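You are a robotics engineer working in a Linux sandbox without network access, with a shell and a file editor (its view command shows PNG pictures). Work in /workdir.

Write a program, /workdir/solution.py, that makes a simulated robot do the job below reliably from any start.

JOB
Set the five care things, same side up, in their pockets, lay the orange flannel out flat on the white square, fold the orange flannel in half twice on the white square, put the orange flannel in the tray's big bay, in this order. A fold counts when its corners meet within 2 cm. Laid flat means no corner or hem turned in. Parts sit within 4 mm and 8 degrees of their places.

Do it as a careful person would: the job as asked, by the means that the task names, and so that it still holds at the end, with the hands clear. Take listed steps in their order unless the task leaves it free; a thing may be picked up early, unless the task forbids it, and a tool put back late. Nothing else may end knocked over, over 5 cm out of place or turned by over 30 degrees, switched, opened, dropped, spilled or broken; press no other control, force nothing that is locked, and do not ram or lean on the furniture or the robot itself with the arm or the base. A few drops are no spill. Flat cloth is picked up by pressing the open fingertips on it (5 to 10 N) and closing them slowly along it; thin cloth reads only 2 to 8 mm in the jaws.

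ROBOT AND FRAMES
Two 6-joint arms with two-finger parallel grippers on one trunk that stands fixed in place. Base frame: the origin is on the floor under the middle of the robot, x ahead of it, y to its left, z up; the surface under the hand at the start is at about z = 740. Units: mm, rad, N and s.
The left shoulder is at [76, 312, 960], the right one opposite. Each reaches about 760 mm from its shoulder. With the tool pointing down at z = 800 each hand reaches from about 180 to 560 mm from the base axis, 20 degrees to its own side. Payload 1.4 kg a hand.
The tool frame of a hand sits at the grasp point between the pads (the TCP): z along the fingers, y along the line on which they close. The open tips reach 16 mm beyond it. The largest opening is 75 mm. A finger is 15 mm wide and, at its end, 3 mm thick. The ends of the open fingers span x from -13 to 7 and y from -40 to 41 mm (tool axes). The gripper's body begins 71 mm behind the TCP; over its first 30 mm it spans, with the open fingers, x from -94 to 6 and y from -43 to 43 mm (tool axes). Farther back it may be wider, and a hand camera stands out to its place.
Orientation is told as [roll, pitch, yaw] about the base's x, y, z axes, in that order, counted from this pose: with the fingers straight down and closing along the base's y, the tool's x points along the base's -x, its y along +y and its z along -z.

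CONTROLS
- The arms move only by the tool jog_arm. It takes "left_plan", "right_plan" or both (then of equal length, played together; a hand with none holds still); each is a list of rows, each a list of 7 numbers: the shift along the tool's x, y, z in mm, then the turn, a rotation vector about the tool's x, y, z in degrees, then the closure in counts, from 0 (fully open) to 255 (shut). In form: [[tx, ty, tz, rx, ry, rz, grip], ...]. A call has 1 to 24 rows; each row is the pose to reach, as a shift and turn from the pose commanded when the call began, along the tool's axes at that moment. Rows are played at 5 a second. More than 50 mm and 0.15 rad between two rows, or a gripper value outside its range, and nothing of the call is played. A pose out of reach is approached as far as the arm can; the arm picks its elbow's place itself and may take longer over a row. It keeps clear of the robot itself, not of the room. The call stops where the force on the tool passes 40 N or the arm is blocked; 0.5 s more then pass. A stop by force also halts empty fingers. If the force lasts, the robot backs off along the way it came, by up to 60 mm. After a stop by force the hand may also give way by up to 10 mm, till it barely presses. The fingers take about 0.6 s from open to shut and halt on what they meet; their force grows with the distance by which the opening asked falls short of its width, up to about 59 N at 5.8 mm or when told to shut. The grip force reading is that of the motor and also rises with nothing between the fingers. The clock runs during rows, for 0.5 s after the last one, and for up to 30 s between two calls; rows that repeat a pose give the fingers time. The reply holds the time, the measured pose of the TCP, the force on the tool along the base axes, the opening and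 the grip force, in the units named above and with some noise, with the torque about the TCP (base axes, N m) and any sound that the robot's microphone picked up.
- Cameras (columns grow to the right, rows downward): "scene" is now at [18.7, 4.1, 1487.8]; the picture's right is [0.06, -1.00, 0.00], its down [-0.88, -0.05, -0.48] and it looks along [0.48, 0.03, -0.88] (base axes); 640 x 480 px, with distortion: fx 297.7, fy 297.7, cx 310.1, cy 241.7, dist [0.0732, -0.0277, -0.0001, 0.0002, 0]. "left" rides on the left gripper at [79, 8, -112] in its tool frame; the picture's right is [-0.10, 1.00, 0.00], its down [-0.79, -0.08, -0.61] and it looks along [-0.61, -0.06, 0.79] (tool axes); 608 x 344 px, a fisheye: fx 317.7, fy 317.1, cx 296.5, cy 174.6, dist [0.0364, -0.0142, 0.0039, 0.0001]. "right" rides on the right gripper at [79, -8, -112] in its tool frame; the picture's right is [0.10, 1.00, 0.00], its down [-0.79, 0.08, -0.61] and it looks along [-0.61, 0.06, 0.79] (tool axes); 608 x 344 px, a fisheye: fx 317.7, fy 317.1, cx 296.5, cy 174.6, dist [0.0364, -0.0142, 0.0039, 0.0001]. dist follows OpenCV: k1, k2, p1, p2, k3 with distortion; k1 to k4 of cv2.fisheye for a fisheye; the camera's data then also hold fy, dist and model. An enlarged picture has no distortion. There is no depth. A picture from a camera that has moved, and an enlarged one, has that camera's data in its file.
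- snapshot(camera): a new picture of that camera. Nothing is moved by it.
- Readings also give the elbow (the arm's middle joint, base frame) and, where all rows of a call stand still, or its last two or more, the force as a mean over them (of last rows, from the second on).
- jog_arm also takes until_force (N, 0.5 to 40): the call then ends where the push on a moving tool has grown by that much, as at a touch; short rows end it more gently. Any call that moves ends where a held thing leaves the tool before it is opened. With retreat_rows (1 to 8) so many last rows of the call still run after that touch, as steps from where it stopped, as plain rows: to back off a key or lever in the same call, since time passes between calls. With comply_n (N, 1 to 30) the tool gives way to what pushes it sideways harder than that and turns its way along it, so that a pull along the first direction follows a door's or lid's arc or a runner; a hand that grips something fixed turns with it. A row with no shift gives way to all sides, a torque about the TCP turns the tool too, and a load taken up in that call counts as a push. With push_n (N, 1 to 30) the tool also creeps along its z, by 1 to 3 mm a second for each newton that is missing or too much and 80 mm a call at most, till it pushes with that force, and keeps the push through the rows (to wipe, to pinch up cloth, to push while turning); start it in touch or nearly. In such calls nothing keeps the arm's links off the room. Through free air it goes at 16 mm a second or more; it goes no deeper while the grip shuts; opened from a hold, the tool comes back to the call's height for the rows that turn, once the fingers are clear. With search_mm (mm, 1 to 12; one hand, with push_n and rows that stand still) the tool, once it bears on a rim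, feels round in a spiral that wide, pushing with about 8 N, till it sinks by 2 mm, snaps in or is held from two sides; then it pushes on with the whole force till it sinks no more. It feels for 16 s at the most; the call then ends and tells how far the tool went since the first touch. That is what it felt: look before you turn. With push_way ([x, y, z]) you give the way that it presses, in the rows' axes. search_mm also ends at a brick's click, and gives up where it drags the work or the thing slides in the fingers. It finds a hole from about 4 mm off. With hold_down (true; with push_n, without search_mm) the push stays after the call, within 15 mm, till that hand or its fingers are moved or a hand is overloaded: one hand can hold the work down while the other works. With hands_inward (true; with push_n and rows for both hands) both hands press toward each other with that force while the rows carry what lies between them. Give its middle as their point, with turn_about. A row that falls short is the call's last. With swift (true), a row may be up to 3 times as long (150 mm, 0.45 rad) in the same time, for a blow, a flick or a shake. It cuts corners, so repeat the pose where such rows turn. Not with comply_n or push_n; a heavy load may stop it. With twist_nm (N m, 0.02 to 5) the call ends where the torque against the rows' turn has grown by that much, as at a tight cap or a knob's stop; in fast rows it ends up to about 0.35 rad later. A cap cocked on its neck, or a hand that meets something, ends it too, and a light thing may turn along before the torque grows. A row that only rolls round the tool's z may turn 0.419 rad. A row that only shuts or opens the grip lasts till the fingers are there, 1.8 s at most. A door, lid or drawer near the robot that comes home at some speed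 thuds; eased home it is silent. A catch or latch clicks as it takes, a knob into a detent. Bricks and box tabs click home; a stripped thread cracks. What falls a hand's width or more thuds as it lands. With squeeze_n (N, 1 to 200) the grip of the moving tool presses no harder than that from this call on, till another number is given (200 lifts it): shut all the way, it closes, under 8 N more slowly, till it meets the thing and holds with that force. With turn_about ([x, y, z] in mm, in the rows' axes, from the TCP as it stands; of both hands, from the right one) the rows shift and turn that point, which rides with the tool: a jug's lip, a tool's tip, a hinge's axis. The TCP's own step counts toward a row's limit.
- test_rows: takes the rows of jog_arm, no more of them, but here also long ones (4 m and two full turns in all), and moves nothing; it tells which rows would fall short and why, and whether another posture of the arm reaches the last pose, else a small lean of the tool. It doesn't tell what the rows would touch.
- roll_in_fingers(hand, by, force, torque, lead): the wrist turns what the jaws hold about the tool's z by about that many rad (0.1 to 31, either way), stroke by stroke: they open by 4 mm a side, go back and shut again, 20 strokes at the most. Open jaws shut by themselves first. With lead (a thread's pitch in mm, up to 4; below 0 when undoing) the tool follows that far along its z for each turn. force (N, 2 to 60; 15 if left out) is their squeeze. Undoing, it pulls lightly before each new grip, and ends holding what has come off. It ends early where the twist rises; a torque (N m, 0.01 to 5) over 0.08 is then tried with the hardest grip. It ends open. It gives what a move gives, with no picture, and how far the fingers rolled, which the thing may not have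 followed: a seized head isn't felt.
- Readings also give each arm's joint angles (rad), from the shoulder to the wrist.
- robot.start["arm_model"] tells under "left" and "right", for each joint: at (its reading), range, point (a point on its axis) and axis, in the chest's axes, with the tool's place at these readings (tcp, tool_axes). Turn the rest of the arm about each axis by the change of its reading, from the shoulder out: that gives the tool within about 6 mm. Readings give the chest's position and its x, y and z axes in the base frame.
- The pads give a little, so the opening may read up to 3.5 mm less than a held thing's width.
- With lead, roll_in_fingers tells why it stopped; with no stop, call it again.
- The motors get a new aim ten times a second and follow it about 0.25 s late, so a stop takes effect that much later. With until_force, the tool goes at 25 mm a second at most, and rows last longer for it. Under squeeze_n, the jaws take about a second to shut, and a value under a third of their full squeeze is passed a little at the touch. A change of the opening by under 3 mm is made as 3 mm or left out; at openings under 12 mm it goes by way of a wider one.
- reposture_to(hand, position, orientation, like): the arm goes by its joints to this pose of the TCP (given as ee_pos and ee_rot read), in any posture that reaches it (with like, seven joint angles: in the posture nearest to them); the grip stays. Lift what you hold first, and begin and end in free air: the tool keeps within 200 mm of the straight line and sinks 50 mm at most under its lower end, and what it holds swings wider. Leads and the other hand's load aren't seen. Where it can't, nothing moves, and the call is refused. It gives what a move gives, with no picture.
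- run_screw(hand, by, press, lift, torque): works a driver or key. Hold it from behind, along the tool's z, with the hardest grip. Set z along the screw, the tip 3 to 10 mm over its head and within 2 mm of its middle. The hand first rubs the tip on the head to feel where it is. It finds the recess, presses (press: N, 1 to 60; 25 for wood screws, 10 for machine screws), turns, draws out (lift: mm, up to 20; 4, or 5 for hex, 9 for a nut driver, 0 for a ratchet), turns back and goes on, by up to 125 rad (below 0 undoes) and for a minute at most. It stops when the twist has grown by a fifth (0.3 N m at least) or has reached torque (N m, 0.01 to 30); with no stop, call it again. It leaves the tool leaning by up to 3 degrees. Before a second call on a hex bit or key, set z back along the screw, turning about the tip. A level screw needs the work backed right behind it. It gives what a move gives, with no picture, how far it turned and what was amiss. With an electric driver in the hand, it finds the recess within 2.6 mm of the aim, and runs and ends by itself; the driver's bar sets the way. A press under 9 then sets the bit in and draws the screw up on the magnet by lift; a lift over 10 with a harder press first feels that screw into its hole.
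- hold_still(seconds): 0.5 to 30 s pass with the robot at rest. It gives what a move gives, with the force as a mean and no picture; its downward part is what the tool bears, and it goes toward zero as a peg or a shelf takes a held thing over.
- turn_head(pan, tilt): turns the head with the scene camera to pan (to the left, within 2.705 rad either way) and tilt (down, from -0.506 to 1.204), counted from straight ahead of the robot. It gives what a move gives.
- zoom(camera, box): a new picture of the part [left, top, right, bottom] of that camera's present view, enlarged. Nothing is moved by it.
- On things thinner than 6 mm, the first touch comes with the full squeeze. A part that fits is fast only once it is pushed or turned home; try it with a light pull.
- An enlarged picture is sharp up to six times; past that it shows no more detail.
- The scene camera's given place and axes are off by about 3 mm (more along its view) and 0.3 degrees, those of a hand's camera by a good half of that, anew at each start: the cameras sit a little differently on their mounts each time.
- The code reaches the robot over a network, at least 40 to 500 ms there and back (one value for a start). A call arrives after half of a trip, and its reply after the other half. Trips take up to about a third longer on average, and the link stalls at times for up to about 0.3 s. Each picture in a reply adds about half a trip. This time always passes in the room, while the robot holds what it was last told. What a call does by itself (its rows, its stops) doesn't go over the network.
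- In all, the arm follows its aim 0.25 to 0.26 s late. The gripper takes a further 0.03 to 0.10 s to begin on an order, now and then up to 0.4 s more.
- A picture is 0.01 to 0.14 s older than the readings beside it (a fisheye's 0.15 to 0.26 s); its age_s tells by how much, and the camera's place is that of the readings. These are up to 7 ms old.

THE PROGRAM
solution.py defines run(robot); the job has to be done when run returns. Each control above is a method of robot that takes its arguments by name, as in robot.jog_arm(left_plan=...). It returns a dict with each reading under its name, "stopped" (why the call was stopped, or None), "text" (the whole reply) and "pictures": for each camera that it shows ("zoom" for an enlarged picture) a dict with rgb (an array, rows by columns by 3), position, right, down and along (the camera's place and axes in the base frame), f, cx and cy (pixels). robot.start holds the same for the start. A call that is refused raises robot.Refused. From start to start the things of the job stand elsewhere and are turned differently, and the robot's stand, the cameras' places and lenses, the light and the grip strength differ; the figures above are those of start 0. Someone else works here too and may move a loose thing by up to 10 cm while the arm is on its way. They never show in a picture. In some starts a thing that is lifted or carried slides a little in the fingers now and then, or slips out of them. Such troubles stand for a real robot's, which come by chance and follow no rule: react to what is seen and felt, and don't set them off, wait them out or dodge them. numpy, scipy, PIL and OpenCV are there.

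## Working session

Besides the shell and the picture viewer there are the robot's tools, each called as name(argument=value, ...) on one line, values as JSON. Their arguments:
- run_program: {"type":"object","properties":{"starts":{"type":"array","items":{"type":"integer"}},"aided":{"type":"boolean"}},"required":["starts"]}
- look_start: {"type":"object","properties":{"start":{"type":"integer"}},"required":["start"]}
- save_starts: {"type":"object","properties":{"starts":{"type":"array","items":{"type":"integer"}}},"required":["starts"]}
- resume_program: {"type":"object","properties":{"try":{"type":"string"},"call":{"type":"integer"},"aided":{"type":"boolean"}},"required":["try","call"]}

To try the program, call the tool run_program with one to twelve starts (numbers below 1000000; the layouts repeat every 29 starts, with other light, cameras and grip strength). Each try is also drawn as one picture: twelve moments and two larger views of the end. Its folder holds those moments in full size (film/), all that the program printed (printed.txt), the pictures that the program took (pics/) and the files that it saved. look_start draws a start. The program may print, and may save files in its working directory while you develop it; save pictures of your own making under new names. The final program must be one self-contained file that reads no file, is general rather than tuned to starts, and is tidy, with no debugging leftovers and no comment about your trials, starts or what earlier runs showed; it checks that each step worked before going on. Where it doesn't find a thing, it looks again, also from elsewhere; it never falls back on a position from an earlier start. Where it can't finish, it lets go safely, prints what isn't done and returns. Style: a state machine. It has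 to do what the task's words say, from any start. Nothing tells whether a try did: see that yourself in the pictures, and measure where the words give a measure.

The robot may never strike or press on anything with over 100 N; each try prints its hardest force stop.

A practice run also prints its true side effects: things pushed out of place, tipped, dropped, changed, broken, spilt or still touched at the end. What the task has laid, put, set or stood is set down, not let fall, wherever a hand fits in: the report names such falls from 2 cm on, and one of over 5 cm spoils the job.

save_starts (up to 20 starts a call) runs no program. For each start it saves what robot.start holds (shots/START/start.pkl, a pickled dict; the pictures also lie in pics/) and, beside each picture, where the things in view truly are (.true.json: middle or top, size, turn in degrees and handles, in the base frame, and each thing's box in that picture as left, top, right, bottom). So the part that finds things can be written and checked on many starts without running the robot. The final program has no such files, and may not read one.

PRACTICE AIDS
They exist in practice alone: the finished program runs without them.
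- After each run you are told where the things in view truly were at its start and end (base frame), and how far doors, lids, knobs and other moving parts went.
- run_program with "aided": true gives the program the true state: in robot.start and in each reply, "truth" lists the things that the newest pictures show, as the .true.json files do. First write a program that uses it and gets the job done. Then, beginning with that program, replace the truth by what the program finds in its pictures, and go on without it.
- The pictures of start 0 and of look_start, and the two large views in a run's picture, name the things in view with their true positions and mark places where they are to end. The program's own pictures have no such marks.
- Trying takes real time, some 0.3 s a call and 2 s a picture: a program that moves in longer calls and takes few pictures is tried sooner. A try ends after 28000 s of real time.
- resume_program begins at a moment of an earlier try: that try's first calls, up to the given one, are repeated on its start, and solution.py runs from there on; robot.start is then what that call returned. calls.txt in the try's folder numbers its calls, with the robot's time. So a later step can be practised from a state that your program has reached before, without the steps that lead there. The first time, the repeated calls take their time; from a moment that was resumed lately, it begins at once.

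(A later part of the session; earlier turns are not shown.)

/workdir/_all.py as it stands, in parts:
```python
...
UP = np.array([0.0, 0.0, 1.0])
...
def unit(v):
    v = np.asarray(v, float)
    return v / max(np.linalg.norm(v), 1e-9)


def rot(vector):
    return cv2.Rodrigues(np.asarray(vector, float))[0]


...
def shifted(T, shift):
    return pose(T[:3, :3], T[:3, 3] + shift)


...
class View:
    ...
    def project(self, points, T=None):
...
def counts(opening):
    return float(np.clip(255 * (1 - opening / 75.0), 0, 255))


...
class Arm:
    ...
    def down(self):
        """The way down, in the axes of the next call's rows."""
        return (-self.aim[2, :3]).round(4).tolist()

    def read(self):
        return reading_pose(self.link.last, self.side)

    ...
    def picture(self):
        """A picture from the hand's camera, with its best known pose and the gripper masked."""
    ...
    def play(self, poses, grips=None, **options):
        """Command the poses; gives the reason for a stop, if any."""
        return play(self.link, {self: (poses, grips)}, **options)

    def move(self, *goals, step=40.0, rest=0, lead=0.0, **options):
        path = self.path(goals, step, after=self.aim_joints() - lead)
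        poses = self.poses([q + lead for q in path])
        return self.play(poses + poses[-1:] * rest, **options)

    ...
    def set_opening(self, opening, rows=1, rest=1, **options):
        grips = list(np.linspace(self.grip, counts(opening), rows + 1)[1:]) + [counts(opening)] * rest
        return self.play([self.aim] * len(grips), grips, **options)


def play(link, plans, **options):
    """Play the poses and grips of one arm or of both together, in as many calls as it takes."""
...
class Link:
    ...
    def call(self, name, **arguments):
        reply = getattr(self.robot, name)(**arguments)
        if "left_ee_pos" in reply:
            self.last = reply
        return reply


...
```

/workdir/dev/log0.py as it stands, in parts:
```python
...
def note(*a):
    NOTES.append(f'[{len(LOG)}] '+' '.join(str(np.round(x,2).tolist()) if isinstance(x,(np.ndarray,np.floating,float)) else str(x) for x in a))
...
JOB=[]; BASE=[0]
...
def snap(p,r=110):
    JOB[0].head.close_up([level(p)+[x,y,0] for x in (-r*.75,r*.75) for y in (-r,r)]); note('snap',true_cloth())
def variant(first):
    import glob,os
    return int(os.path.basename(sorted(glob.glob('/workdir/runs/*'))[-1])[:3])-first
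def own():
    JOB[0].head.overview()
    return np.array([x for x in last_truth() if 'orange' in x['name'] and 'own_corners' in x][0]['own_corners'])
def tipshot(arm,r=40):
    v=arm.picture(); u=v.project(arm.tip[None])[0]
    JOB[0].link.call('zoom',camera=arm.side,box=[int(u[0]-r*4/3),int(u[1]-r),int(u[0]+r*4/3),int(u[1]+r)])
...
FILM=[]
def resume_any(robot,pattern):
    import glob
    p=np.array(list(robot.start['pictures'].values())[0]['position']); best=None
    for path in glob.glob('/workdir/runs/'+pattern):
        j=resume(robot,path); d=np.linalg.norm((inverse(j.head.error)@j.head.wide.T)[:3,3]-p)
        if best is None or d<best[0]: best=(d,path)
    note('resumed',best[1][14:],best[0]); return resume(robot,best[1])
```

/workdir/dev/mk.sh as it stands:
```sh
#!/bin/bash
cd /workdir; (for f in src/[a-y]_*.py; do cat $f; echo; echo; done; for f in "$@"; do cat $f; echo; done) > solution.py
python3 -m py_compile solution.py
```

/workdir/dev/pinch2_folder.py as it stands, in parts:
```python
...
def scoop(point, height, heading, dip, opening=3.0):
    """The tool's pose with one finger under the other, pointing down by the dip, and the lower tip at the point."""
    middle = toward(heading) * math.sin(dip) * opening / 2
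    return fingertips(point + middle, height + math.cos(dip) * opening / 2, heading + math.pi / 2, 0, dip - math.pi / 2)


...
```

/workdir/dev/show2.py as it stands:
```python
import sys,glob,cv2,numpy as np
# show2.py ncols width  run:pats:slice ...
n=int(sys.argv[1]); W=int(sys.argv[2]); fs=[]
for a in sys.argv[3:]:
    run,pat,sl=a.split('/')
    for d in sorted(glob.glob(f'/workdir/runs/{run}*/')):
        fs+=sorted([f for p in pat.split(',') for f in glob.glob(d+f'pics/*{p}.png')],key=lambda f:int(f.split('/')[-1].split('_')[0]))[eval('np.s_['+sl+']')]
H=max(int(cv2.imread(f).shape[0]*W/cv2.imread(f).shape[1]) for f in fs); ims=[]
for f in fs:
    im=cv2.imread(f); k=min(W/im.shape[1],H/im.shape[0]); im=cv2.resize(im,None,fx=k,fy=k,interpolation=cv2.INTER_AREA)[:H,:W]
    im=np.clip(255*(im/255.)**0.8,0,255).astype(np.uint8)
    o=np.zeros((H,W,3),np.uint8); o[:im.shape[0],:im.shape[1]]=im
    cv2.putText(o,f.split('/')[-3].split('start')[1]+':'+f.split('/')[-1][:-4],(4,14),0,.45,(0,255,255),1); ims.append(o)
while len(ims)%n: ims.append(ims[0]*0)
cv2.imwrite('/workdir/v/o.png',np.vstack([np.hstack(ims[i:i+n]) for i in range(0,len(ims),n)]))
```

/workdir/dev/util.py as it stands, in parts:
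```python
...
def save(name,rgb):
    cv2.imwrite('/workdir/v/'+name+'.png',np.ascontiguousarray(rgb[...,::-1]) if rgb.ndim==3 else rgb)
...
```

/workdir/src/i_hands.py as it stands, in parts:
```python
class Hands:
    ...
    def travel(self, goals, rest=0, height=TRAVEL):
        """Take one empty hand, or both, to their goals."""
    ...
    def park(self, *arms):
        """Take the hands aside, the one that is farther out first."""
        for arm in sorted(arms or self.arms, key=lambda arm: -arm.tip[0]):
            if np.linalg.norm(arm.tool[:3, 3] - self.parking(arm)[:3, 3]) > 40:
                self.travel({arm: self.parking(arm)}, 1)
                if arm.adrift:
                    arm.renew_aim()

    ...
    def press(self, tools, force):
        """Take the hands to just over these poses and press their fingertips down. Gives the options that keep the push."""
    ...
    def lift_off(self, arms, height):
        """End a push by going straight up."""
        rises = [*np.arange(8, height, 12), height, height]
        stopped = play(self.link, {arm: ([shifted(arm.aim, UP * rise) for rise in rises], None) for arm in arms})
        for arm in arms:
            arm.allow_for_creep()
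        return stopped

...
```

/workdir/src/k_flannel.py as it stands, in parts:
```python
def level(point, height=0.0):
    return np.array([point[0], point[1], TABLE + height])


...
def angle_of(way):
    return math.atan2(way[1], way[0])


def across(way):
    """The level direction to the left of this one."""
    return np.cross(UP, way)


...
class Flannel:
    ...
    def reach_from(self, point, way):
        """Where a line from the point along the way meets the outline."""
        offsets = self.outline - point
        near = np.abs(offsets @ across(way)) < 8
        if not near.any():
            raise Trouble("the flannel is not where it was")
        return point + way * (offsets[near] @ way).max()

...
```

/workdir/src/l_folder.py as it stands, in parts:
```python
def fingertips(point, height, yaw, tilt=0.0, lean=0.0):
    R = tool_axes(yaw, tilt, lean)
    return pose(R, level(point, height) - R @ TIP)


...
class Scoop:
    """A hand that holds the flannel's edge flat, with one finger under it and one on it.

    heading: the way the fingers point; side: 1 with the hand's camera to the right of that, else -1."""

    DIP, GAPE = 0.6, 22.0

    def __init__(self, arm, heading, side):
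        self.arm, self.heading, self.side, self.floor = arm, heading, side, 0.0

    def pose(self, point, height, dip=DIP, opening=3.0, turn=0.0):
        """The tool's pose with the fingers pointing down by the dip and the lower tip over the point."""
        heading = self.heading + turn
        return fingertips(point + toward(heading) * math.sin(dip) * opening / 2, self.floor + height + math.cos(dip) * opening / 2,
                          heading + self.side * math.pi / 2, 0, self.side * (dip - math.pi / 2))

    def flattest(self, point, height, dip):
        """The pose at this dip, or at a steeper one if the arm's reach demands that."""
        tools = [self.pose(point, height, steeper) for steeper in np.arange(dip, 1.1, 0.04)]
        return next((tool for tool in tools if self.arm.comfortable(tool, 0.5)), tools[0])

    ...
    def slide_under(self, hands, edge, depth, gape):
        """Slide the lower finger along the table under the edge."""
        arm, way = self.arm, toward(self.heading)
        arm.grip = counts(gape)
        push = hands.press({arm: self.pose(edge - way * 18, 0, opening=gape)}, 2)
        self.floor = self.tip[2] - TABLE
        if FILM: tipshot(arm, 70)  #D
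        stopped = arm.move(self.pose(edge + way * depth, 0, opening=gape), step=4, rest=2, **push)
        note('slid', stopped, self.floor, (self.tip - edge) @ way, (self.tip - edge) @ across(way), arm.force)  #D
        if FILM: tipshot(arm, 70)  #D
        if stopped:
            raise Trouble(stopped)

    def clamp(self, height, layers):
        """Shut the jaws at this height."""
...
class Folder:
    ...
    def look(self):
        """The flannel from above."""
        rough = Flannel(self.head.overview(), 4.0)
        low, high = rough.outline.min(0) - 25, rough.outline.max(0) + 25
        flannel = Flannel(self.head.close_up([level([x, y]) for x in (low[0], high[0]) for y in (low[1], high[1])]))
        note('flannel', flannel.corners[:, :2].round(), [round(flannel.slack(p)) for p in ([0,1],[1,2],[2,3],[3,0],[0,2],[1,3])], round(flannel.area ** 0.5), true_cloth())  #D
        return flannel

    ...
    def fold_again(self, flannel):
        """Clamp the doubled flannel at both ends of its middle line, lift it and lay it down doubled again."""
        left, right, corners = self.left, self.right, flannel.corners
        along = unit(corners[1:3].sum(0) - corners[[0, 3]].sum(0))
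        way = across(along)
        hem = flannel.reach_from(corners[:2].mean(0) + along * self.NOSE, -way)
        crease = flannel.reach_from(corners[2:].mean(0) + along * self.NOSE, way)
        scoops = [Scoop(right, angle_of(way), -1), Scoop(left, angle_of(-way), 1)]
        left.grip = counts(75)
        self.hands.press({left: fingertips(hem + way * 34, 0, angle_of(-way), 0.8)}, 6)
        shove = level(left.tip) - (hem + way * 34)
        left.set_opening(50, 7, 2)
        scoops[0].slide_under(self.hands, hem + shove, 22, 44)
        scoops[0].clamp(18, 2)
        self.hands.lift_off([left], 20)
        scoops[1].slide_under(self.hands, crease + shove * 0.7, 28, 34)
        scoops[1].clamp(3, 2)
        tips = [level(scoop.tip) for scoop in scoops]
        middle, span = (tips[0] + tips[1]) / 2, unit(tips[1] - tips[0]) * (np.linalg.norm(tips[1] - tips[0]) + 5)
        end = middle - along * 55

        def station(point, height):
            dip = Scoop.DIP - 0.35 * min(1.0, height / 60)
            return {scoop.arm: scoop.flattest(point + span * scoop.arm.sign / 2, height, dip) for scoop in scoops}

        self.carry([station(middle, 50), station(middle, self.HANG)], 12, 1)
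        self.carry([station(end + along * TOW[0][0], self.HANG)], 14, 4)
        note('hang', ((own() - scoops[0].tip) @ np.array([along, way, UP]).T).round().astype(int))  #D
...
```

resume_program(try="074_start15", call=87, aided=true)

```text
start 15: the program ran to its end; ended at 254 s after 26 calls; force stops 1, the hardest at 40 N; side effects: flannel is still touched; picture: runs/078_start15/film.png
truly, at the start (base frame, mm): wooden care tray middle [622.0, -261.0, 751.0], turned 1.0 degrees; small wax tin middle [664.0, 293.0, 753.0], turned 147.0 degrees; crepe eraser middle [370.0, -285.0, 754.0], turned 175.0 degrees; small wax tin middle [589.0, -452.0, 753.0], turned -141.0 degrees; cream jar middle [394.0, 445.0, 764.0], turned 52.0 degrees; welt brush middle [529.0, 436.0, 758.0], turned -124.0 degrees; orange flannel middle [541.0, 135.0, 749.0], its own corners [[448.0, 49.0, 741.0], [583.0, -20.0, 743.0], [638.0, 222.0, 741.0], [496.0, 286.0, 741.0]], 57% lying open; white square top [397.0, 130.0, 740.0], turned -90.0 degrees; tray's big bay top [556.0, -262.0, 745.0], turned 1.0 degrees
truly, at the end (base frame, mm): wooden care tray middle [622.0, -261.0, 751.0], turned 1.0 degrees; small wax tin middle [664.0, 293.0, 753.0], turned 147.0 degrees; crepe eraser middle [370.0, -285.0, 754.0], turned 175.0 degrees; small wax tin middle [589.0, -452.0, 753.0], turned -141.0 degrees; cream jar middle [394.0, 445.0, 764.0], turned 52.0 degrees; welt brush middle [529.0, 436.0, 758.0], turned -124.0 degrees; orange flannel middle [382.0, 125.0, 745.0], its own corners [[269.0, 54.0, 741.0], [271.0, 51.0, 743.0], [487.0, 64.0, 741.0], [493.0, 72.0, 741.0]], 46% lying open; white square top [397.0, 130.0, 740.0], turned -90.0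 degrees
EXC
```

```bash
cd /workdir && cut -c1-220 runs/078_start15/notes.txt | grep -v "^ " ; python3 dev/show2.py 3 420 078/zoom/1:
```

```text
[0] resumed 074_start15/ck_turned.pkl 0.0
[2] flannel [[255.0, 70.0], [506.0, 92.0], [506.0, 219.0], [252.0, 195.0]] [1, 125, -3, 127, 65, 82] 179 TRUE1 gaps [1, -2] [-2, -7] at [[251.0, 66.0, 741.0], [508.0, 94.0, 741.0]]
[5] pressed None (array([ 2.16656872, -4.4133059 , -4.09663983]), array([-1.13,  1.18,  4.39]))
[9] pressed None (array([-1.58717901, -0.05453303,  6.53771324]), array([-1.38, -2.56,  3.65]))
[12] slid None 6.42 19.74 1.11 [-1.76, -3.7, 3.01]
[15] clamped 2.7 None
[21] pressed None (array([-0.28587676,  0.12310225, -6.59378912]), array([-0.88, -0.43,  0.98]))
[24] slid stopped in row 6 (left hand): the force on the tool passed its limit at 40 N (the readings are from after the stop); the commanded pose is now the measured one -6.5 -8.48 0.33 [-1.0, -0.1, 0.6]
[26] Traceback (most recent call last):
<run_path>.Trouble: stopped in row 6 (left hand): the force on the tool passed its limit at 40 N (the readings are from after the stop); the commanded pose is now the measured one
```

View /workdir/v/o.png

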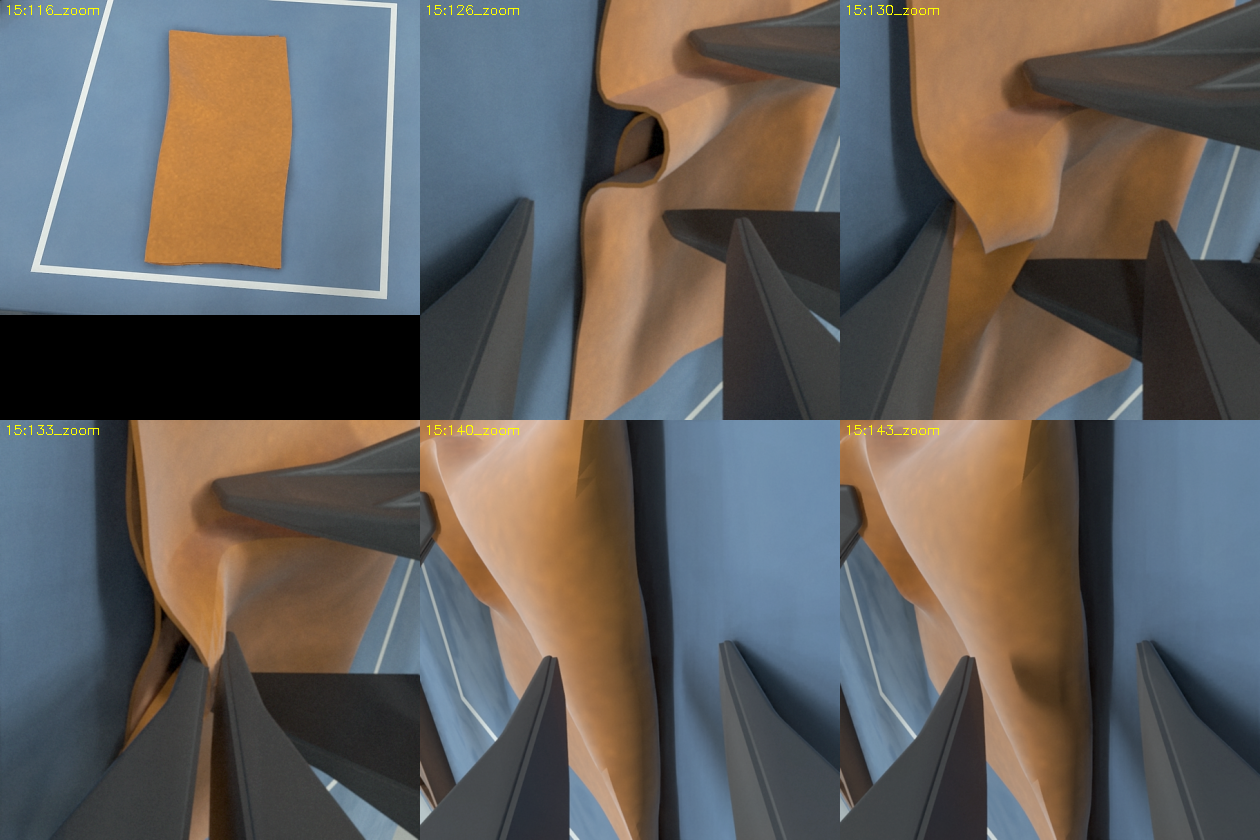

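```bash
cd /workdir && python3 - <<'EOF'
from PIL import Image
import glob
a=Image.open('runs/078_start15/pics/126_zoom.png'); b=Image.open('runs/078_start15/pics/133_zoom.png'); print(a.size)
w,h=a.size
A=a.crop((int(w*.25),int(h*.1),int(w*.75),int(h*.6))).resize((560,560),Image.LANCZOS).rotate(90)
B=b.crop((int(w*.2),int(h*.3),int(w*.7),int(h*.8))).resize((560,560),Image.LANCZOS).rotate(90)
o=Image.new('RGB',(1120,560)); o.paste(A,(0,0)); o.paste(B,(560,0)); o=o.point(lambda v:int(255*(v/255)**.65)); o.save('v/o.png')
EOF
sed -n 150,223p dev/zip_folder.py
```

```text
(608, 608)
        yaw = angle_of(corners[2:].sum(0) - corners[:2].sum(0))
        end = corners[:2].mean(0) + toward(yaw) * 15
        tilts = {right: right.least_tilt([level(end, 0), level(end, 135)], yaw, least=0.25) or 0.6, left: -0.1}
        self.pinch_ridge(corners, yaw, tilts)
        ridge, middle = (left.tip - right.tip) * [1, 1, 0], (left.tip + right.tip) / 2
        yaw, span, last_yaw = angle_of(ridge), np.linalg.norm(ridge) + 5, yaw_of(self.place) + math.pi / 2
        outward, last_tilts = self.place[:3, 0], {right: 0.25, left: 0.0}
        self.move_ridge([{arm: self.ridge_end(arm, middle, span, yaw, self.HANG, tilts[arm]) for arm in tilts}], 14, 1)
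        top = self.crease + outward * self.HANG
        self.move_ridge([{arm: self.ridge_end(arm, middle + (top - middle) * s, span, yaw + (last_yaw - yaw) * s, self.HANG,
                                              tilts[arm] + (last_tilts[arm] - tilts[arm]) * s) for arm in tilts}
                         for s in np.linspace(0.2, 1, 5)], 14, 4)
        self.move_ridge([{arm: self.ridge_end(arm, top - outward * self.HANG * s, span, last_yaw, 6 + 117 * up, last_tilts[arm],
                                              s * math.pi / 4 * (arm is left)) for arm in tilts} for s, up in TOW], 10, 2)
        right.set_opening(30, 4, 2)
        right.move(shifted(right.tool, UP * 52 - outward * 10), step=10)
        self.hands.park(right)

    def work_jaws(self, arm, point, height, heading, dips, opening, rows=5):
        """Open or shut the jaws, going from one dip to another, while the lower fingertip stays where it is."""
        stages = np.linspace([arm.opening, dips[0]], [opening, dips[1]], rows + 1)[[*range(1, rows + 1), rows, rows]]
        poses = [arm.kin.forward(arm.need_joints(scoop(point, height, heading, dip, max(3.0, gap)))) for gap, dip in stages]
        arm.play(poses, [counts(gap) for gap, _ in stages], squeeze_n=200)

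    def hem(self, flannel):
        """The right and the left corner of the doubled flannel's hems."""
        right = flannel.corner(self.crease + self.place[:3, :3] @ [125, -126, 0], self.place[:3, :3] @ [1, -1, 0], 60)
        if right is None:
            raise Trouble("the flannel's first fold has failed")
        first, last, share = flannel.edge(right, right + self.place[:3, 1] * Flannel.SIDE, 25)
        note('hem', right, first, last, share, true_cloth())  #D
        return right, right + unit(last - right) * Flannel.SIDE

    def fold_again(self):
        """Slide the left hand's lower finger along under the strip's end, clamp it there and turn it over like a page."""
        arm, floor = self.left, self.floor[self.left]
        right, left = self.hem(self.look())
        along, start = unit(right - left), level(arm.tip)
        outward = across(along)
        self.work_jaws(arm, start, floor + 2, angle_of(outward), (self.STEEP, self.STEEP), self.GAPE)
        turn, clamp = start - along * 7 + outward * 5, left + along * 12 - outward * 48
        arm.move(*[scoop(start + (turn - start) * s, floor + 1, angle_of(outward) - s * math.pi / 2,
                         self.STEEP + (self.SHALLOW - self.STEEP) * s, self.GAPE) for s in np.linspace(0.25, 1, 4)], step=16, rest=2)
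        arm.move(*[scoop(clamp + along * deeper, floor - 1, angle_of(along), self.SHALLOW, self.GAPE) for deeper in (0, 8)], step=6, rest=2)
        self.work_jaws(arm, clamp + along * 8, floor + 1, angle_of(along), (self.SHALLOW, self.STEEP), 0)
        note('clamp', arm.opening, arm.tip - clamp)  #D
        self.check_hold(arm)
        checkpoint('zip')  #D
        self.turn_page()

    def turn_page(self):
        arm = self.left
        right, left = self.hem(self.look())
        along, start = unit(right - left), level(arm.tip)
        radius = ((left + right) / 2 - start) @ along
        end, away = start + along * 2 * radius, along * 30 + UP * 22
        heading = angle_of(along)
        last_dip = next((dip for dip in np.radians(np.arange(100, 40, -5))
                         if all(self.clear(arm, shifted(scoop(end, 12, heading, dip), move), 16) for move in (0, away))), self.STEEP)
        note('page', start, radius, (left - start) @ across(along), math.degrees(last_dip))  #D

        def station(s):
            reach = radius - 3 * math.sin(math.pi * s)
            point = start + along * (radius - reach * math.cos(math.pi * s))
            dip = self.STEEP + (last_dip - self.STEEP) * min(1, 1.3 * s)
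            return scoop(point, self.floor[arm] + 5 + 6 * s + reach * math.sin(math.pi * s), heading, dip)

        arm.move(*map(station, np.arange(1, 17) / 16), step=14, rest=2)
        self.check_hold(arm)
        note('held', arm.tip - end)  #D
        snap(end)  #D
        arm.set_opening(16, 4, 2)
        arm.move(shifted(arm.tool, away), step=8)
        self.hands.park(arm)
```

View /workdir/v/o.png

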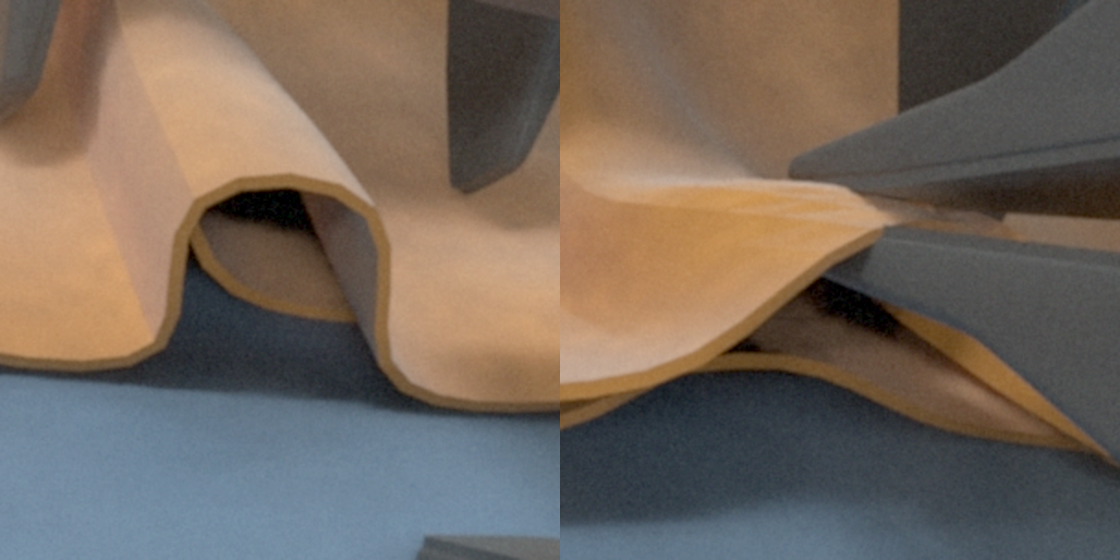

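```bash
cd /workdir && sed -i 's/    DIP, GAPE = 0.6, 22.0/    DIP, GAPE = 0.5, 22.0/' src/l_folder.py && cat >> dev/log0.py <<'EOF'
def peek(arm,p,r=80):
    v=arm.picture(); u=v.project(np.array(p)[None])[0]; u=np.clip(u,[r,r],[608-r,344-r])
    JOB[0].link.call('zoom',camera=arm.side,box=[int(u[0]-r),int(u[1]-r),int(u[0]+r),int(u[1]+r)])
EOF
cat > dev/c2.py <<'EOF'
@guarded
def run(robot):
    j=resume_any(robot,'074_*/ck_turned.pkl'); self=j.folder; flannel=self.look(); H=self.hands
    left, right, corners = self.left, self.right, flannel.corners
    along = unit(corners[1:3].sum(0) - corners[[0, 3]].sum(0)); way = across(along)
    hem = flannel.reach_from(corners[:2].mean(0) + along * self.NOSE, -way)
    crease = flannel.reach_from(corners[2:].mean(0) + along * self.NOSE, way)
    S=Scoop(right, angle_of(way), -1); L=Scoop(left, angle_of(-way), 1); right.grip=counts(60)
    H.travel({right: S.pose(hem - way * 30+along*50, 12, .5,opening=60)}, 4)
    L.slide_under(H,crease,45,30); L.clamp(3,2); p=level(L.tip)
    for d,h,dip in ((0,25,.3),(0,45,.05),(25,45,.05),(50,45,.05),(50,70,-.1),(80,70,-.1)):
        T=L.flattest(p+way*d,h,dip); left.move(T,step=10,rest=3); peek(right,hem+way*(d+10)+UP*15)
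        note(d,h,math.asin(-T[2,2]),((own()-hem)@np.array([along,way]).T).round())
    self.look()
EOF
dev/mk.sh dev/log0.py src/z_main.py dev/c2.py
```

```text
(no output)
```

resume_program(try="074_start15", call=87, aided=true)

```text
start 15: the program ran to its end; ended at 251 s after 34 calls; force stops 0; side effects: flannel is still touched; picture: runs/079_start15/film.png
truly, at the start (base frame, mm): wooden care tray middle [622.0, -261.0, 751.0], turned 1.0 degrees; small wax tin middle [664.0, 293.0, 753.0], turned 147.0 degrees; crepe eraser middle [370.0, -285.0, 754.0], turned 175.0 degrees; small wax tin middle [589.0, -452.0, 753.0], turned -141.0 degrees; cream jar middle [394.0, 445.0, 764.0], turned 52.0 degrees; welt brush middle [529.0, 436.0, 758.0], turned -124.0 degrees; orange flannel middle [541.0, 135.0, 749.0], its own corners [[448.0, 49.0, 741.0], [583.0, -20.0, 743.0], [638.0, 222.0, 741.0], [496.0, 286.0, 741.0]], 57% lying open; white square top [397.0, 130.0, 740.0], turned -90.0 degrees; tray's big bay top [556.0, -262.0, 745.0], turned 1.0 degrees
truly, at the end (base frame, mm): wooden care tray middle [622.0, -261.0, 751.0], turned 1.0 degrees; small wax tin middle [664.0, 293.0, 753.0], turned 147.0 degrees; crepe eraser middle [370.0, -285.0, 754.0], turned 175.0 degrees; small wax tin middle [589.0, -452.0, 753.0], turned -141.0 degrees; cream jar middle [394.0, 445.0, 764.0], turned 52.0 degrees; welt brush middle [530.0, 439.0, 758.0], turned -127.0 degrees; orange flannel middle [383.0, 208.0, 773.0], its own corners [[301.0, 135.0, 741.0], [302.0, 137.0, 743.0], [474.0, 163.0, 741.0], [476.0, 172.0, 741.0]], 30% lying open; white square top [397.0, 130.0, 740.0], turned -90.0 degrees
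```

```bash
cd /workdir && cut -c1-200 runs/079_start15/notes.txt | grep -v "^ " | tail -n +3; cat > dev/rot.py <<'EOF'
import sys,glob
from PIL import Image
# rot.py RUN slice angle width ncols
run,sl,ang=sys.argv[1],sys.argv[2],int(sys.argv[3]); w=int(sys.argv[4]); c=int(sys.argv[5])
import numpy as np
f=[]
for r in run.split(','):
  for d in sorted(glob.glob(f'/workdir/runs/{r}*/')): f+=sorted(glob.glob(d+'pics/*zoom.png'),key=lambda f:int(f.split('/')[-1].split('_')[0]))[eval('np.s_['+sl+']')]
ims=[Image.open(x).convert('RGB') for x in f]; ims=[i.rotate(ang,expand=True) if i.width==i.height else i for i in ims]
ims=[i.resize((w,w*i.height//i.width)).point(lambda v:int(255*(v/255)**.7)) for i in ims]
n=len(ims); h=max(i.height for i in ims); o=Image.new('RGB',(w*c,h*((n+c-1)//c)))
for i,m in enumerate(ims): o.paste(m,(w*(i%c),h*(i//c)))
o.save('/workdir/v/o.png')
EOF
python3 dev/rot.py 079 1: 90 300 4
```

```text
[6] pressed None (array([-0.31122698,  0.08115008, -7.8745939 ]), array([-1.16,  0.  ,  1.65]))
[7] slid None -7.69 44.79 -2.18 [1.2, 1.3, -0.84]
[8] clamped 2.4 None
[12] 0 25 0.3 [[-145.0, 8.0], [-144.0, 10.0], [108.0, 0.0], [111.0, 7.0]]
[16] 0 45 0.17 [[-138.0, 13.0], [-137.0, 15.0], [99.0, 3.0], [101.0, 10.0]]
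[20] 25 45 0.13 [[-122.0, 18.0], [-120.0, 21.0], [94.0, 20.0], [97.0, 27.0]]
[24] 50 45 0.13 [[-116.0, 25.0], [-114.0, 27.0], [91.0, 26.0], [93.0, 33.0]]
[28] 50 70 0.14 [[-101.0, 42.0], [-99.0, 45.0], [83.0, 50.0], [85.0, 56.0]]
[32] 80 70 0.18 [[-90.0, 69.0], [-89.0, 71.0], [85.0, 81.0], [87.0, 90.0]]
[34] flannel [[303.0, 141.0], [423.0, 164.0], [472.0, 273.0], [288.0, 264.0]] [130, 133, 67, 129, 142, 188] 123 TRUE1 gaps [1, 2] [-2, -9] at [[301.0, 135.0, 741.0], [476.0, 172.0, 741.0]]
```

View /workdir/v/o.png

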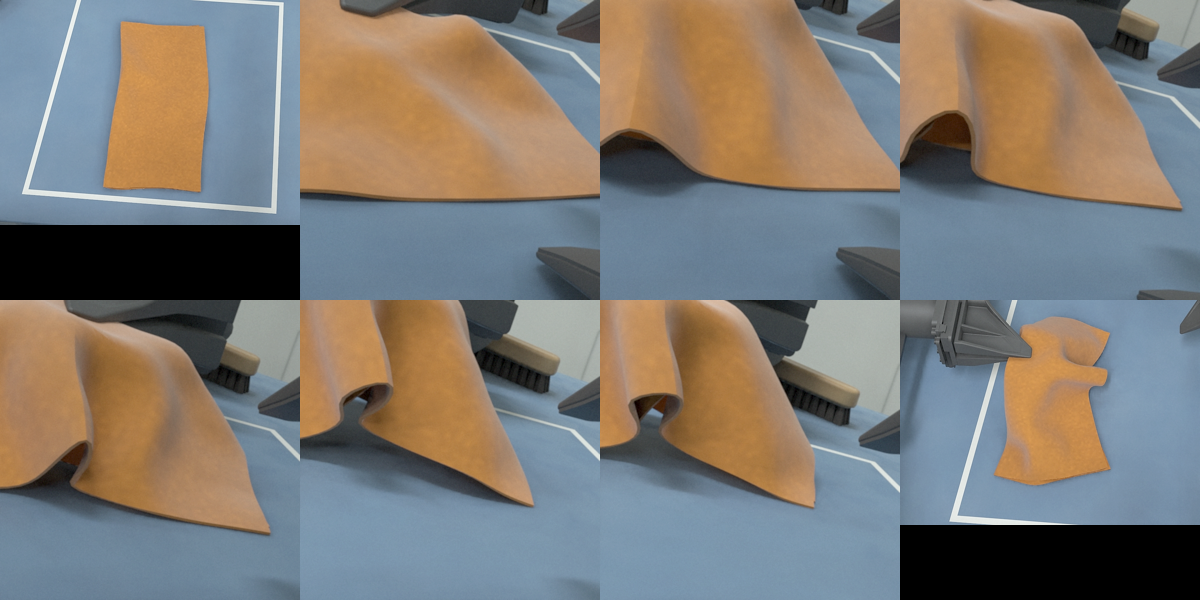

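```bash
cd /workdir && cat > dev/c2.py <<'EOF'
@guarded
def run(robot):
    j=resume_any(robot,'074_*/ck_turned.pkl'); self=j.folder; flannel=self.look(); H=self.hands; V=variant(80)
    left, right, corners = self.left, self.right, flannel.corners
    along = unit(corners[1:3].sum(0) - corners[[0, 3]].sum(0)); way = across(along)
    hem = flannel.reach_from(corners[:2].mean(0) + along * self.NOSE, -way)
    crease = flannel.reach_from(corners[2:].mean(0) + along * self.NOSE, way)
    S=Scoop(right, angle_of(way), -1); L=Scoop(left, angle_of(-way), 1); right.grip=counts(60)
    H.travel({right: S.pose(hem - way * 45+along*70, 12, .5,opening=60)}, 4)
    def rep(*a): note(*a,((own()-hem)@np.array([along,way]).T).round())
    rep('start')
    if V==0:
        L.slide_under(H,crease,75,36); peek(right,hem+UP*15); rep('slid'); L.clamp(3,2); p=level(L.tip); snap(hem+way*60,80)
        for d,h,dip in ((0,20,.3),(0,35,.15),(0,50,.1),(0,70,.1)):
            T=L.flattest(p+way*d,h,dip); left.move(T,step=10,rest=3); peek(right,hem+way*(d+10)+UP*15); rep(d,h)
    else:
        left.grip=counts(68); T=fingertips(hem + way * 40, 0, angle_of(-way), 0.7)
        H.press({left:T},10); A=left.aim
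        left.set_opening(0,16,2,squeeze_n=200); peek(right,hem+UP*15); rep('pinched',left.opening)
        H.lift_off([left],28); peek(right,hem+UP*15); rep('lifted',left.opening)
        left.play([shifted(left.aim,-UP*h) for h in (8,16,22,22,22,22,22,22)],push_n=5,push_way=left.down()); peek(right,hem+UP*15)
        left.set_opening(40,8,2,push_n=5,push_way=left.down()); peek(right,hem+UP*15); rep('half')
        left.set_opening(70,8,2,push_n=5,push_way=left.down()); peek(right,hem+UP*15); rep('open')
        H.lift_off([left],40); H.park(); self.look()
EOF
dev/mk.sh dev/log0.py src/z_main.py dev/c2.py
```

```text
(no output)
```

resume_program(try="074_start15", call=87, aided=true)

```text
start 15: the program ran to its end; ended at 248 s after 30 calls; force stops 0; side effects: flannel is still touched; picture: runs/080_start15/film.png
truly, at the start (base frame, mm): wooden care tray middle [622.0, -261.0, 751.0], turned 1.0 degrees; small wax tin middle [664.0, 293.0, 753.0], turned 147.0 degrees; crepe eraser middle [370.0, -285.0, 754.0], turned 175.0 degrees; small wax tin middle [589.0, -452.0, 753.0], turned -141.0 degrees; cream jar middle [394.0, 445.0, 764.0], turned 52.0 degrees; welt brush middle [529.0, 436.0, 758.0], turned -124.0 degrees; orange flannel middle [541.0, 135.0, 749.0], its own corners [[448.0, 49.0, 741.0], [583.0, -20.0, 743.0], [638.0, 222.0, 741.0], [496.0, 286.0, 741.0]], 57% lying open; white square top [397.0, 130.0, 740.0], turned -90.0 degrees; tray's big bay top [556.0, -262.0, 745.0], turned 1.0 degrees
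truly, at the end (base frame, mm): wooden care tray middle [622.0, -261.0, 751.0], turned 1.0 degrees; small wax tin middle [664.0, 293.0, 753.0], turned 147.0 degrees; crepe eraser middle [370.0, -285.0, 754.0], turned 175.0 degrees; small wax tin middle [589.0, -452.0, 753.0], turned -141.0 degrees; cream jar middle [394.0, 445.0, 764.0], turned 52.0 degrees; welt brush middle [529.0, 436.0, 758.0], turned -124.0 degrees; orange flannel middle [382.0, 127.0, 774.0], its own corners [[266.0, 83.0, 741.0], [265.0, 84.0, 743.0], [478.0, 78.0, 741.0], [477.0, 90.0, 741.0]], 31% lying open; white square top [397.0, 130.0, 740.0], turned -90.0 degrees
```

resume_program(try="074_start15", call=87, aided=true)

```text
start 15: the program ran to its end; ended at 263 s after 33 calls; force stops 0; side effects: none; picture: runs/081_start15/film.png
truly, at the start (base frame, mm): wooden care tray middle [622.0, -261.0, 751.0], turned 1.0 degrees; small wax tin middle [664.0, 293.0, 753.0], turned 147.0 degrees; crepe eraser middle [370.0, -285.0, 754.0], turned 175.0 degrees; small wax tin middle [589.0, -452.0, 753.0], turned -141.0 degrees; cream jar middle [394.0, 445.0, 764.0], turned 52.0 degrees; welt brush middle [529.0, 436.0, 758.0], turned -124.0 degrees; orange flannel middle [541.0, 135.0, 749.0], its own corners [[448.0, 49.0, 741.0], [583.0, -20.0, 743.0], [638.0, 222.0, 741.0], [496.0, 286.0, 741.0]], 57% lying open; white square top [397.0, 130.0, 740.0], turned -90.0 degrees; tray's big bay top [556.0, -262.0, 745.0], turned 1.0 degrees
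truly, at the end (base frame, mm): wooden care tray middle [622.0, -261.0, 751.0], turned 1.0 degrees; small wax tin middle [664.0, 293.0, 753.0], turned 147.0 degrees; crepe eraser middle [370.0, -285.0, 754.0], turned 175.0 degrees; small wax tin middle [589.0, -452.0, 753.0], turned -141.0 degrees; cream jar middle [394.0, 445.0, 764.0], turned 52.0 degrees; welt brush middle [529.0, 436.0, 758.0], turned -124.0 degrees; orange flannel middle [398.0, 117.0, 744.0], its own corners [[281.0, 49.0, 741.0], [277.0, 51.0, 743.0], [494.0, 44.0, 741.0], [529.0, 70.0, 741.0]], 52% lying open; white square top [397.0, 130.0, 740.0], turned -90.0 degrees; tray's big bay top [556.0, -262.0, 745.0], turned 1.0 degrees
```

```bash
cd /workdir && for r in 080 081; do cut -c1-200 runs/${r}_start15/notes.txt | grep -v "^ " | tail -n +3 | sed 's/\.0//g; s/, /,/g'; done; python3 dev/rot.py 080,081 1: 90 280 4
```

```text
[5] start [[-146,5],[-145,3],[110,3],[112,10]]
[7] pressed None (array([-0.4492814 , 0.1629275 ,-7.65982629]),array([-1.41,-0.23, 1.65]))
[9] slid None -7.65 74.36 -0.69 [-1.5,3,5]
[12] slid [[-148,7],[-149,8],[108,-9],[111,-0]]
[13] clamped 3.4 None
[14] snap TRUE1 gaps [-2,1] [-2,-12] at [[247,70,741],[504,72,741]]
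[18] 0 20 [[-149,10],[-151,11],[101,-20],[106,-9]]
[22] 0 35 [[-147,13],[-148,14],[101,-15],[103,-4]]
[26] 0 50 [[-142,17],[-143,18],[95,-11],[96,1]]
[30] 0 70 [[-130,20],[-131,22],[81,-4],[81,9]]
[5] start [[-146,5],[-145,3],[110,3],[112,10]]
[8] pressed None (array([ 2.1809288 ,-6.1067938 ,-4.35236749]),array([-12, 2.4 , 7.58]))
[12] pinched 12.6 [[-118,-14],[-117,-16],[80,-17],[92,-11]]
[16] lifted 3.1 [[-108,-16],[-106,-18],[57,-31],[93,-13]]
[23] half [[-129,-13],[-131,-13],[78,-39],[117,-16]]
[27] open [[-118,-15],[-122,-12],[93,-41],[130,-16]]
[33] flannel [[281,57],[495,50],[533,179],[275,181]] [38,118,-7,127,76,100] 174 TRUE1 gaps [-4,2] [-35,-26] at [[281,49,741],[529,70,741]]
```

View /workdir/v/o.png

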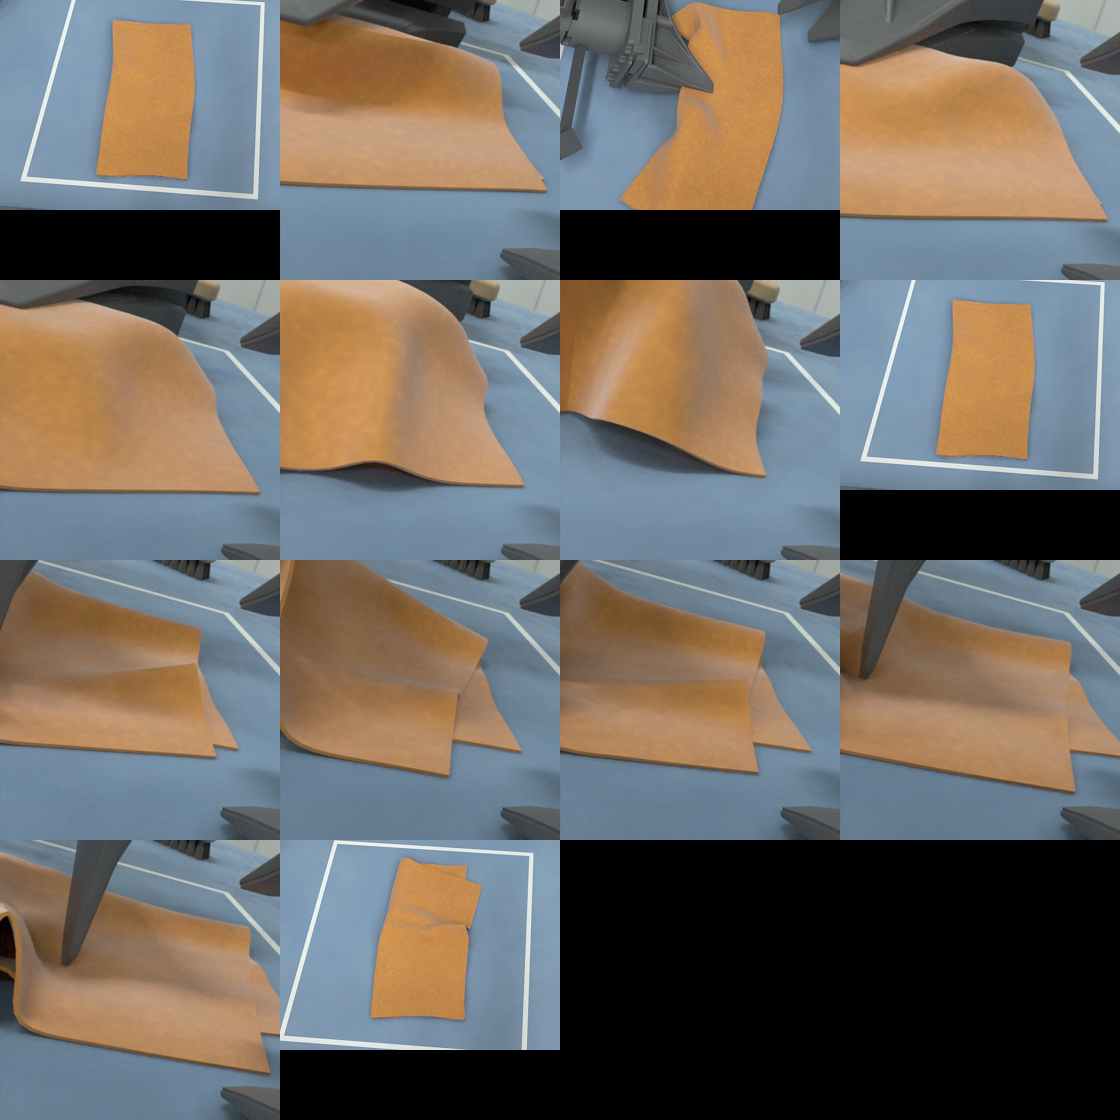

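```bash
cd /workdir && python3 - <<'EOF'
p='/workdir/src/l_folder.py'; s=open(p).read()
old=s[s.index("        left.grip = counts(75)\n        self.hands.press({left: fingertips(hem + way * 34"):s.index("        end = middle - along * 55")]
new='''        scoops[1].slide_under(self.hands, crease, 42, 30)
        scoops[1].clamp(3, 2)
        left.move(scoops[1].flattest(level(scoops[1].tip) + way * 8, 52, 0.1), step=10, rest=2)
        scoops[0].slide_under(self.hands, hem + way * 16, 22, 40)
        scoops[0].clamp(12, 2)
        tips = [scoop.tip for scoop in scoops]
        note('tips', *[(tip - hem) @ np.array([along, way, UP]).T for tip in tips], ((own() - hem) @ np.array([along, way]).T).round())  #D
        middle, span = level((tips[0] + tips[1]) / 2), unit(level(tips[1]) - level(tips[0])) * (np.linalg.norm(tips[1] - tips[0]) + 3)
'''
s=s.replace(old,new)
s=s.replace("tipshot(arm, 70)","tipshot(arm, 70) if arm.sign < 0 else 0")
open(p,'w').write(s)
EOF
cat > dev/c2.py <<'EOF'
@guarded
def run(robot):
    j=resume_any(robot,'074_*/ck_turned.pkl'); f=j.folder; FILM.append(1)
    f.fold_again(f.look()); f.look()
EOF
dev/mk.sh dev/log0.py src/z_main.py dev/c2.py
```

```text
(no output)
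```

resume_program(try="074_start15", call=87, aided=true)

```text
start 15: the program ran to its end; ended at 279 s after 35 calls; force stops 0; side effects: none; picture: runs/082_start15/film.png
truly, at the start (base frame, mm): wooden care tray middle [622.0, -261.0, 751.0], turned 1.0 degrees; small wax tin middle [664.0, 293.0, 753.0], turned 147.0 degrees; crepe eraser middle [370.0, -285.0, 754.0], turned 175.0 degrees; small wax tin middle [589.0, -452.0, 753.0], turned -141.0 degrees; cream jar middle [394.0, 445.0, 764.0], turned 52.0 degrees; welt brush middle [529.0, 436.0, 758.0], turned -124.0 degrees; orange flannel middle [541.0, 135.0, 749.0], its own corners [[448.0, 49.0, 741.0], [583.0, -20.0, 743.0], [638.0, 222.0, 741.0], [496.0, 286.0, 741.0]], 57% lying open; white square top [397.0, 130.0, 740.0], turned -90.0 degrees; tray's big bay top [556.0, -262.0, 745.0], turned 1.0 degrees
truly, at the end (base frame, mm): wooden care tray middle [622.0, -261.0, 751.0], turned 1.0 degrees; small wax tin middle [664.0, 293.0, 753.0], turned 147.0 degrees; crepe eraser middle [370.0, -285.0, 754.0], turned 175.0 degrees; small wax tin middle [589.0, -452.0, 753.0], turned -141.0 degrees; cream jar middle [394.0, 445.0, 764.0], turned 52.0 degrees; welt brush middle [529.0, 436.0, 758.0], turned -124.0 degrees; orange flannel middle [378.0, 132.0, 748.0], its own corners [[465.0, 107.0, 741.0], [453.0, 101.0, 741.0], [430.0, 73.0, 759.0], [429.0, 106.0, 744.0]], 28% lying open; white square top [397.0, 130.0, 740.0], turned -90.0 degrees; tray's big bay top [556.0, -262.0, 745.0], turned 1.0 degrees
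```

resume_program(try="074_start4", call=91, aided=true)

```text
start 4: the program ran to its end; ended at 258 s after 35 calls; force stops 0; side effects: none; picture: runs/083_start4/film.png
truly, at the start (base frame, mm): wooden care tray middle [354.0, -139.0, 751.0], turned 3.0 degrees; small wax tin middle [333.0, 392.0, 753.0], turned 168.0 degrees; crepe eraser middle [528.0, -440.0, 754.0], turned -10.0 degrees; small wax tin middle [594.0, -219.0, 753.0], turned 47.0 degrees; cream jar middle [470.0, 468.0, 764.0], turned 61.0 degrees; welt brush middle [637.0, 397.0, 758.0], turned 140.0 degrees; orange flannel middle [491.0, 135.0, 749.0], its own corners [[398.0, 49.0, 741.0], [533.0, -20.0, 743.0], [588.0, 222.0, 741.0], [446.0, 286.0, 741.0]], 57% lying open; white square top [347.0, 130.0, 740.0], turned -90.0 degrees; tray's big bay top [288.0, -142.0, 745.0], turned 3.0 degrees
truly, at the end (base frame, mm): wooden care tray middle [354.0, -139.0, 751.0], turned 3.0 degrees; small wax tin middle [333.0, 392.0, 753.0], turned 168.0 degrees; crepe eraser middle [528.0, -440.0, 754.0], turned -10.0 degrees; small wax tin middle [594.0, -219.0, 753.0], turned 47.0 degrees; cream jar middle [470.0, 468.0, 764.0], turned 61.0 degrees; welt brush middle [637.0, 397.0, 758.0], turned 140.0 degrees; orange flannel middle [374.0, 120.0, 748.0], its own corners [[442.0, 51.0, 741.0], [415.0, 52.0, 741.0], [444.0, 90.0, 743.0], [441.0, 74.0, 742.0]], 28% lying open; white square top [347.0, 130.0, 740.0], turned -90.0 degrees; tray's big bay top [288.0, -142.0, 745.0], turned 3.0 degrees
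```

```bash
cd /workdir && cat > dev/m.sh <<'EOF'
#!/bin/bash
# m.sh regex run...
re=$1; shift
for r in "$@"; do for d in /workdir/runs/$r*/; do echo "== $(basename $d)"; grep -v "^ " $d/notes.txt | grep -E "$re" | sed -E 's/flannel \[\[[^T]*\]\] \[[^T]*\] /fl /; s/array//g; s/([0-9]\.[0-9])[0-9]+/\1/g; s/\.0([^0-9])/\1/g; s/, +/,/g; s/ None//' | cut -c1-170; done; done
EOF
chmod +x dev/m.sh; dev/m.sh 'slid|clamped|tips|hang|TRUE|Trouble|Error' 082 083; python3 dev/rot.py 082,083 1: 90 230 6
```

```text
== 082_start15
[2] fl 179 TRUE1 gaps [1,-2] [-2,-7] at [[251,66,741],[508,94,741]]
[5] slid -7.4 41.6 -1.3 [-0.3,0.8,0.2]
[6] clamped 2
[13] slid 6.8 21.1 0.1 [-1,-3.9,3.8]
[16] clamped 2.7
[19] tips [-0.6,41.7,23.7] [8.2,94.7,39.9] [[-131,18],[-135,20],[79,8],[83,12]]
[22] hang [[-29,-27,-131],[-31,-28,-132],[2,-17,-74],[7,3,-100]]
[27] held TRUE2 max 56 rel [-12,-4] [-43,-29] [-35,2] at [463,111,741]
[35] fl 123 TRUE2 max 52 rel [-12,-6] [-35,-34] [-36,-1] at [465,107,741]
== 083_start4
[2] fl 178 TRUE1 gaps [-5,3] [-4,0] at [[240,72,742],[495,73,741]]
[5] slid -1.9 40.4 -1.9 [1.4,1.8,-0.2]
[6] clamped 2.7
[13] slid 3.8 20.7 -0.4 [-0.3,-3.7,3.6]
[16] clamped 2.7
[19] tips [0.8,39.2,17.8] [9.4,96.2,47.5] [[-135,31],[-129,35],[114,55],[109,25]]
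[22] hang [[-45,-13,-123],[-42,-14,-109],[67,16,-75],[59,4,-88]]
[27] held TRUE2 max 49 rel [-27,5] [8,39] [2,22] at [439,60,741]
[35] fl 122 TRUE2 max 48 rel [-27,1] [2,39] [-1,23] at [442,51,741]
```

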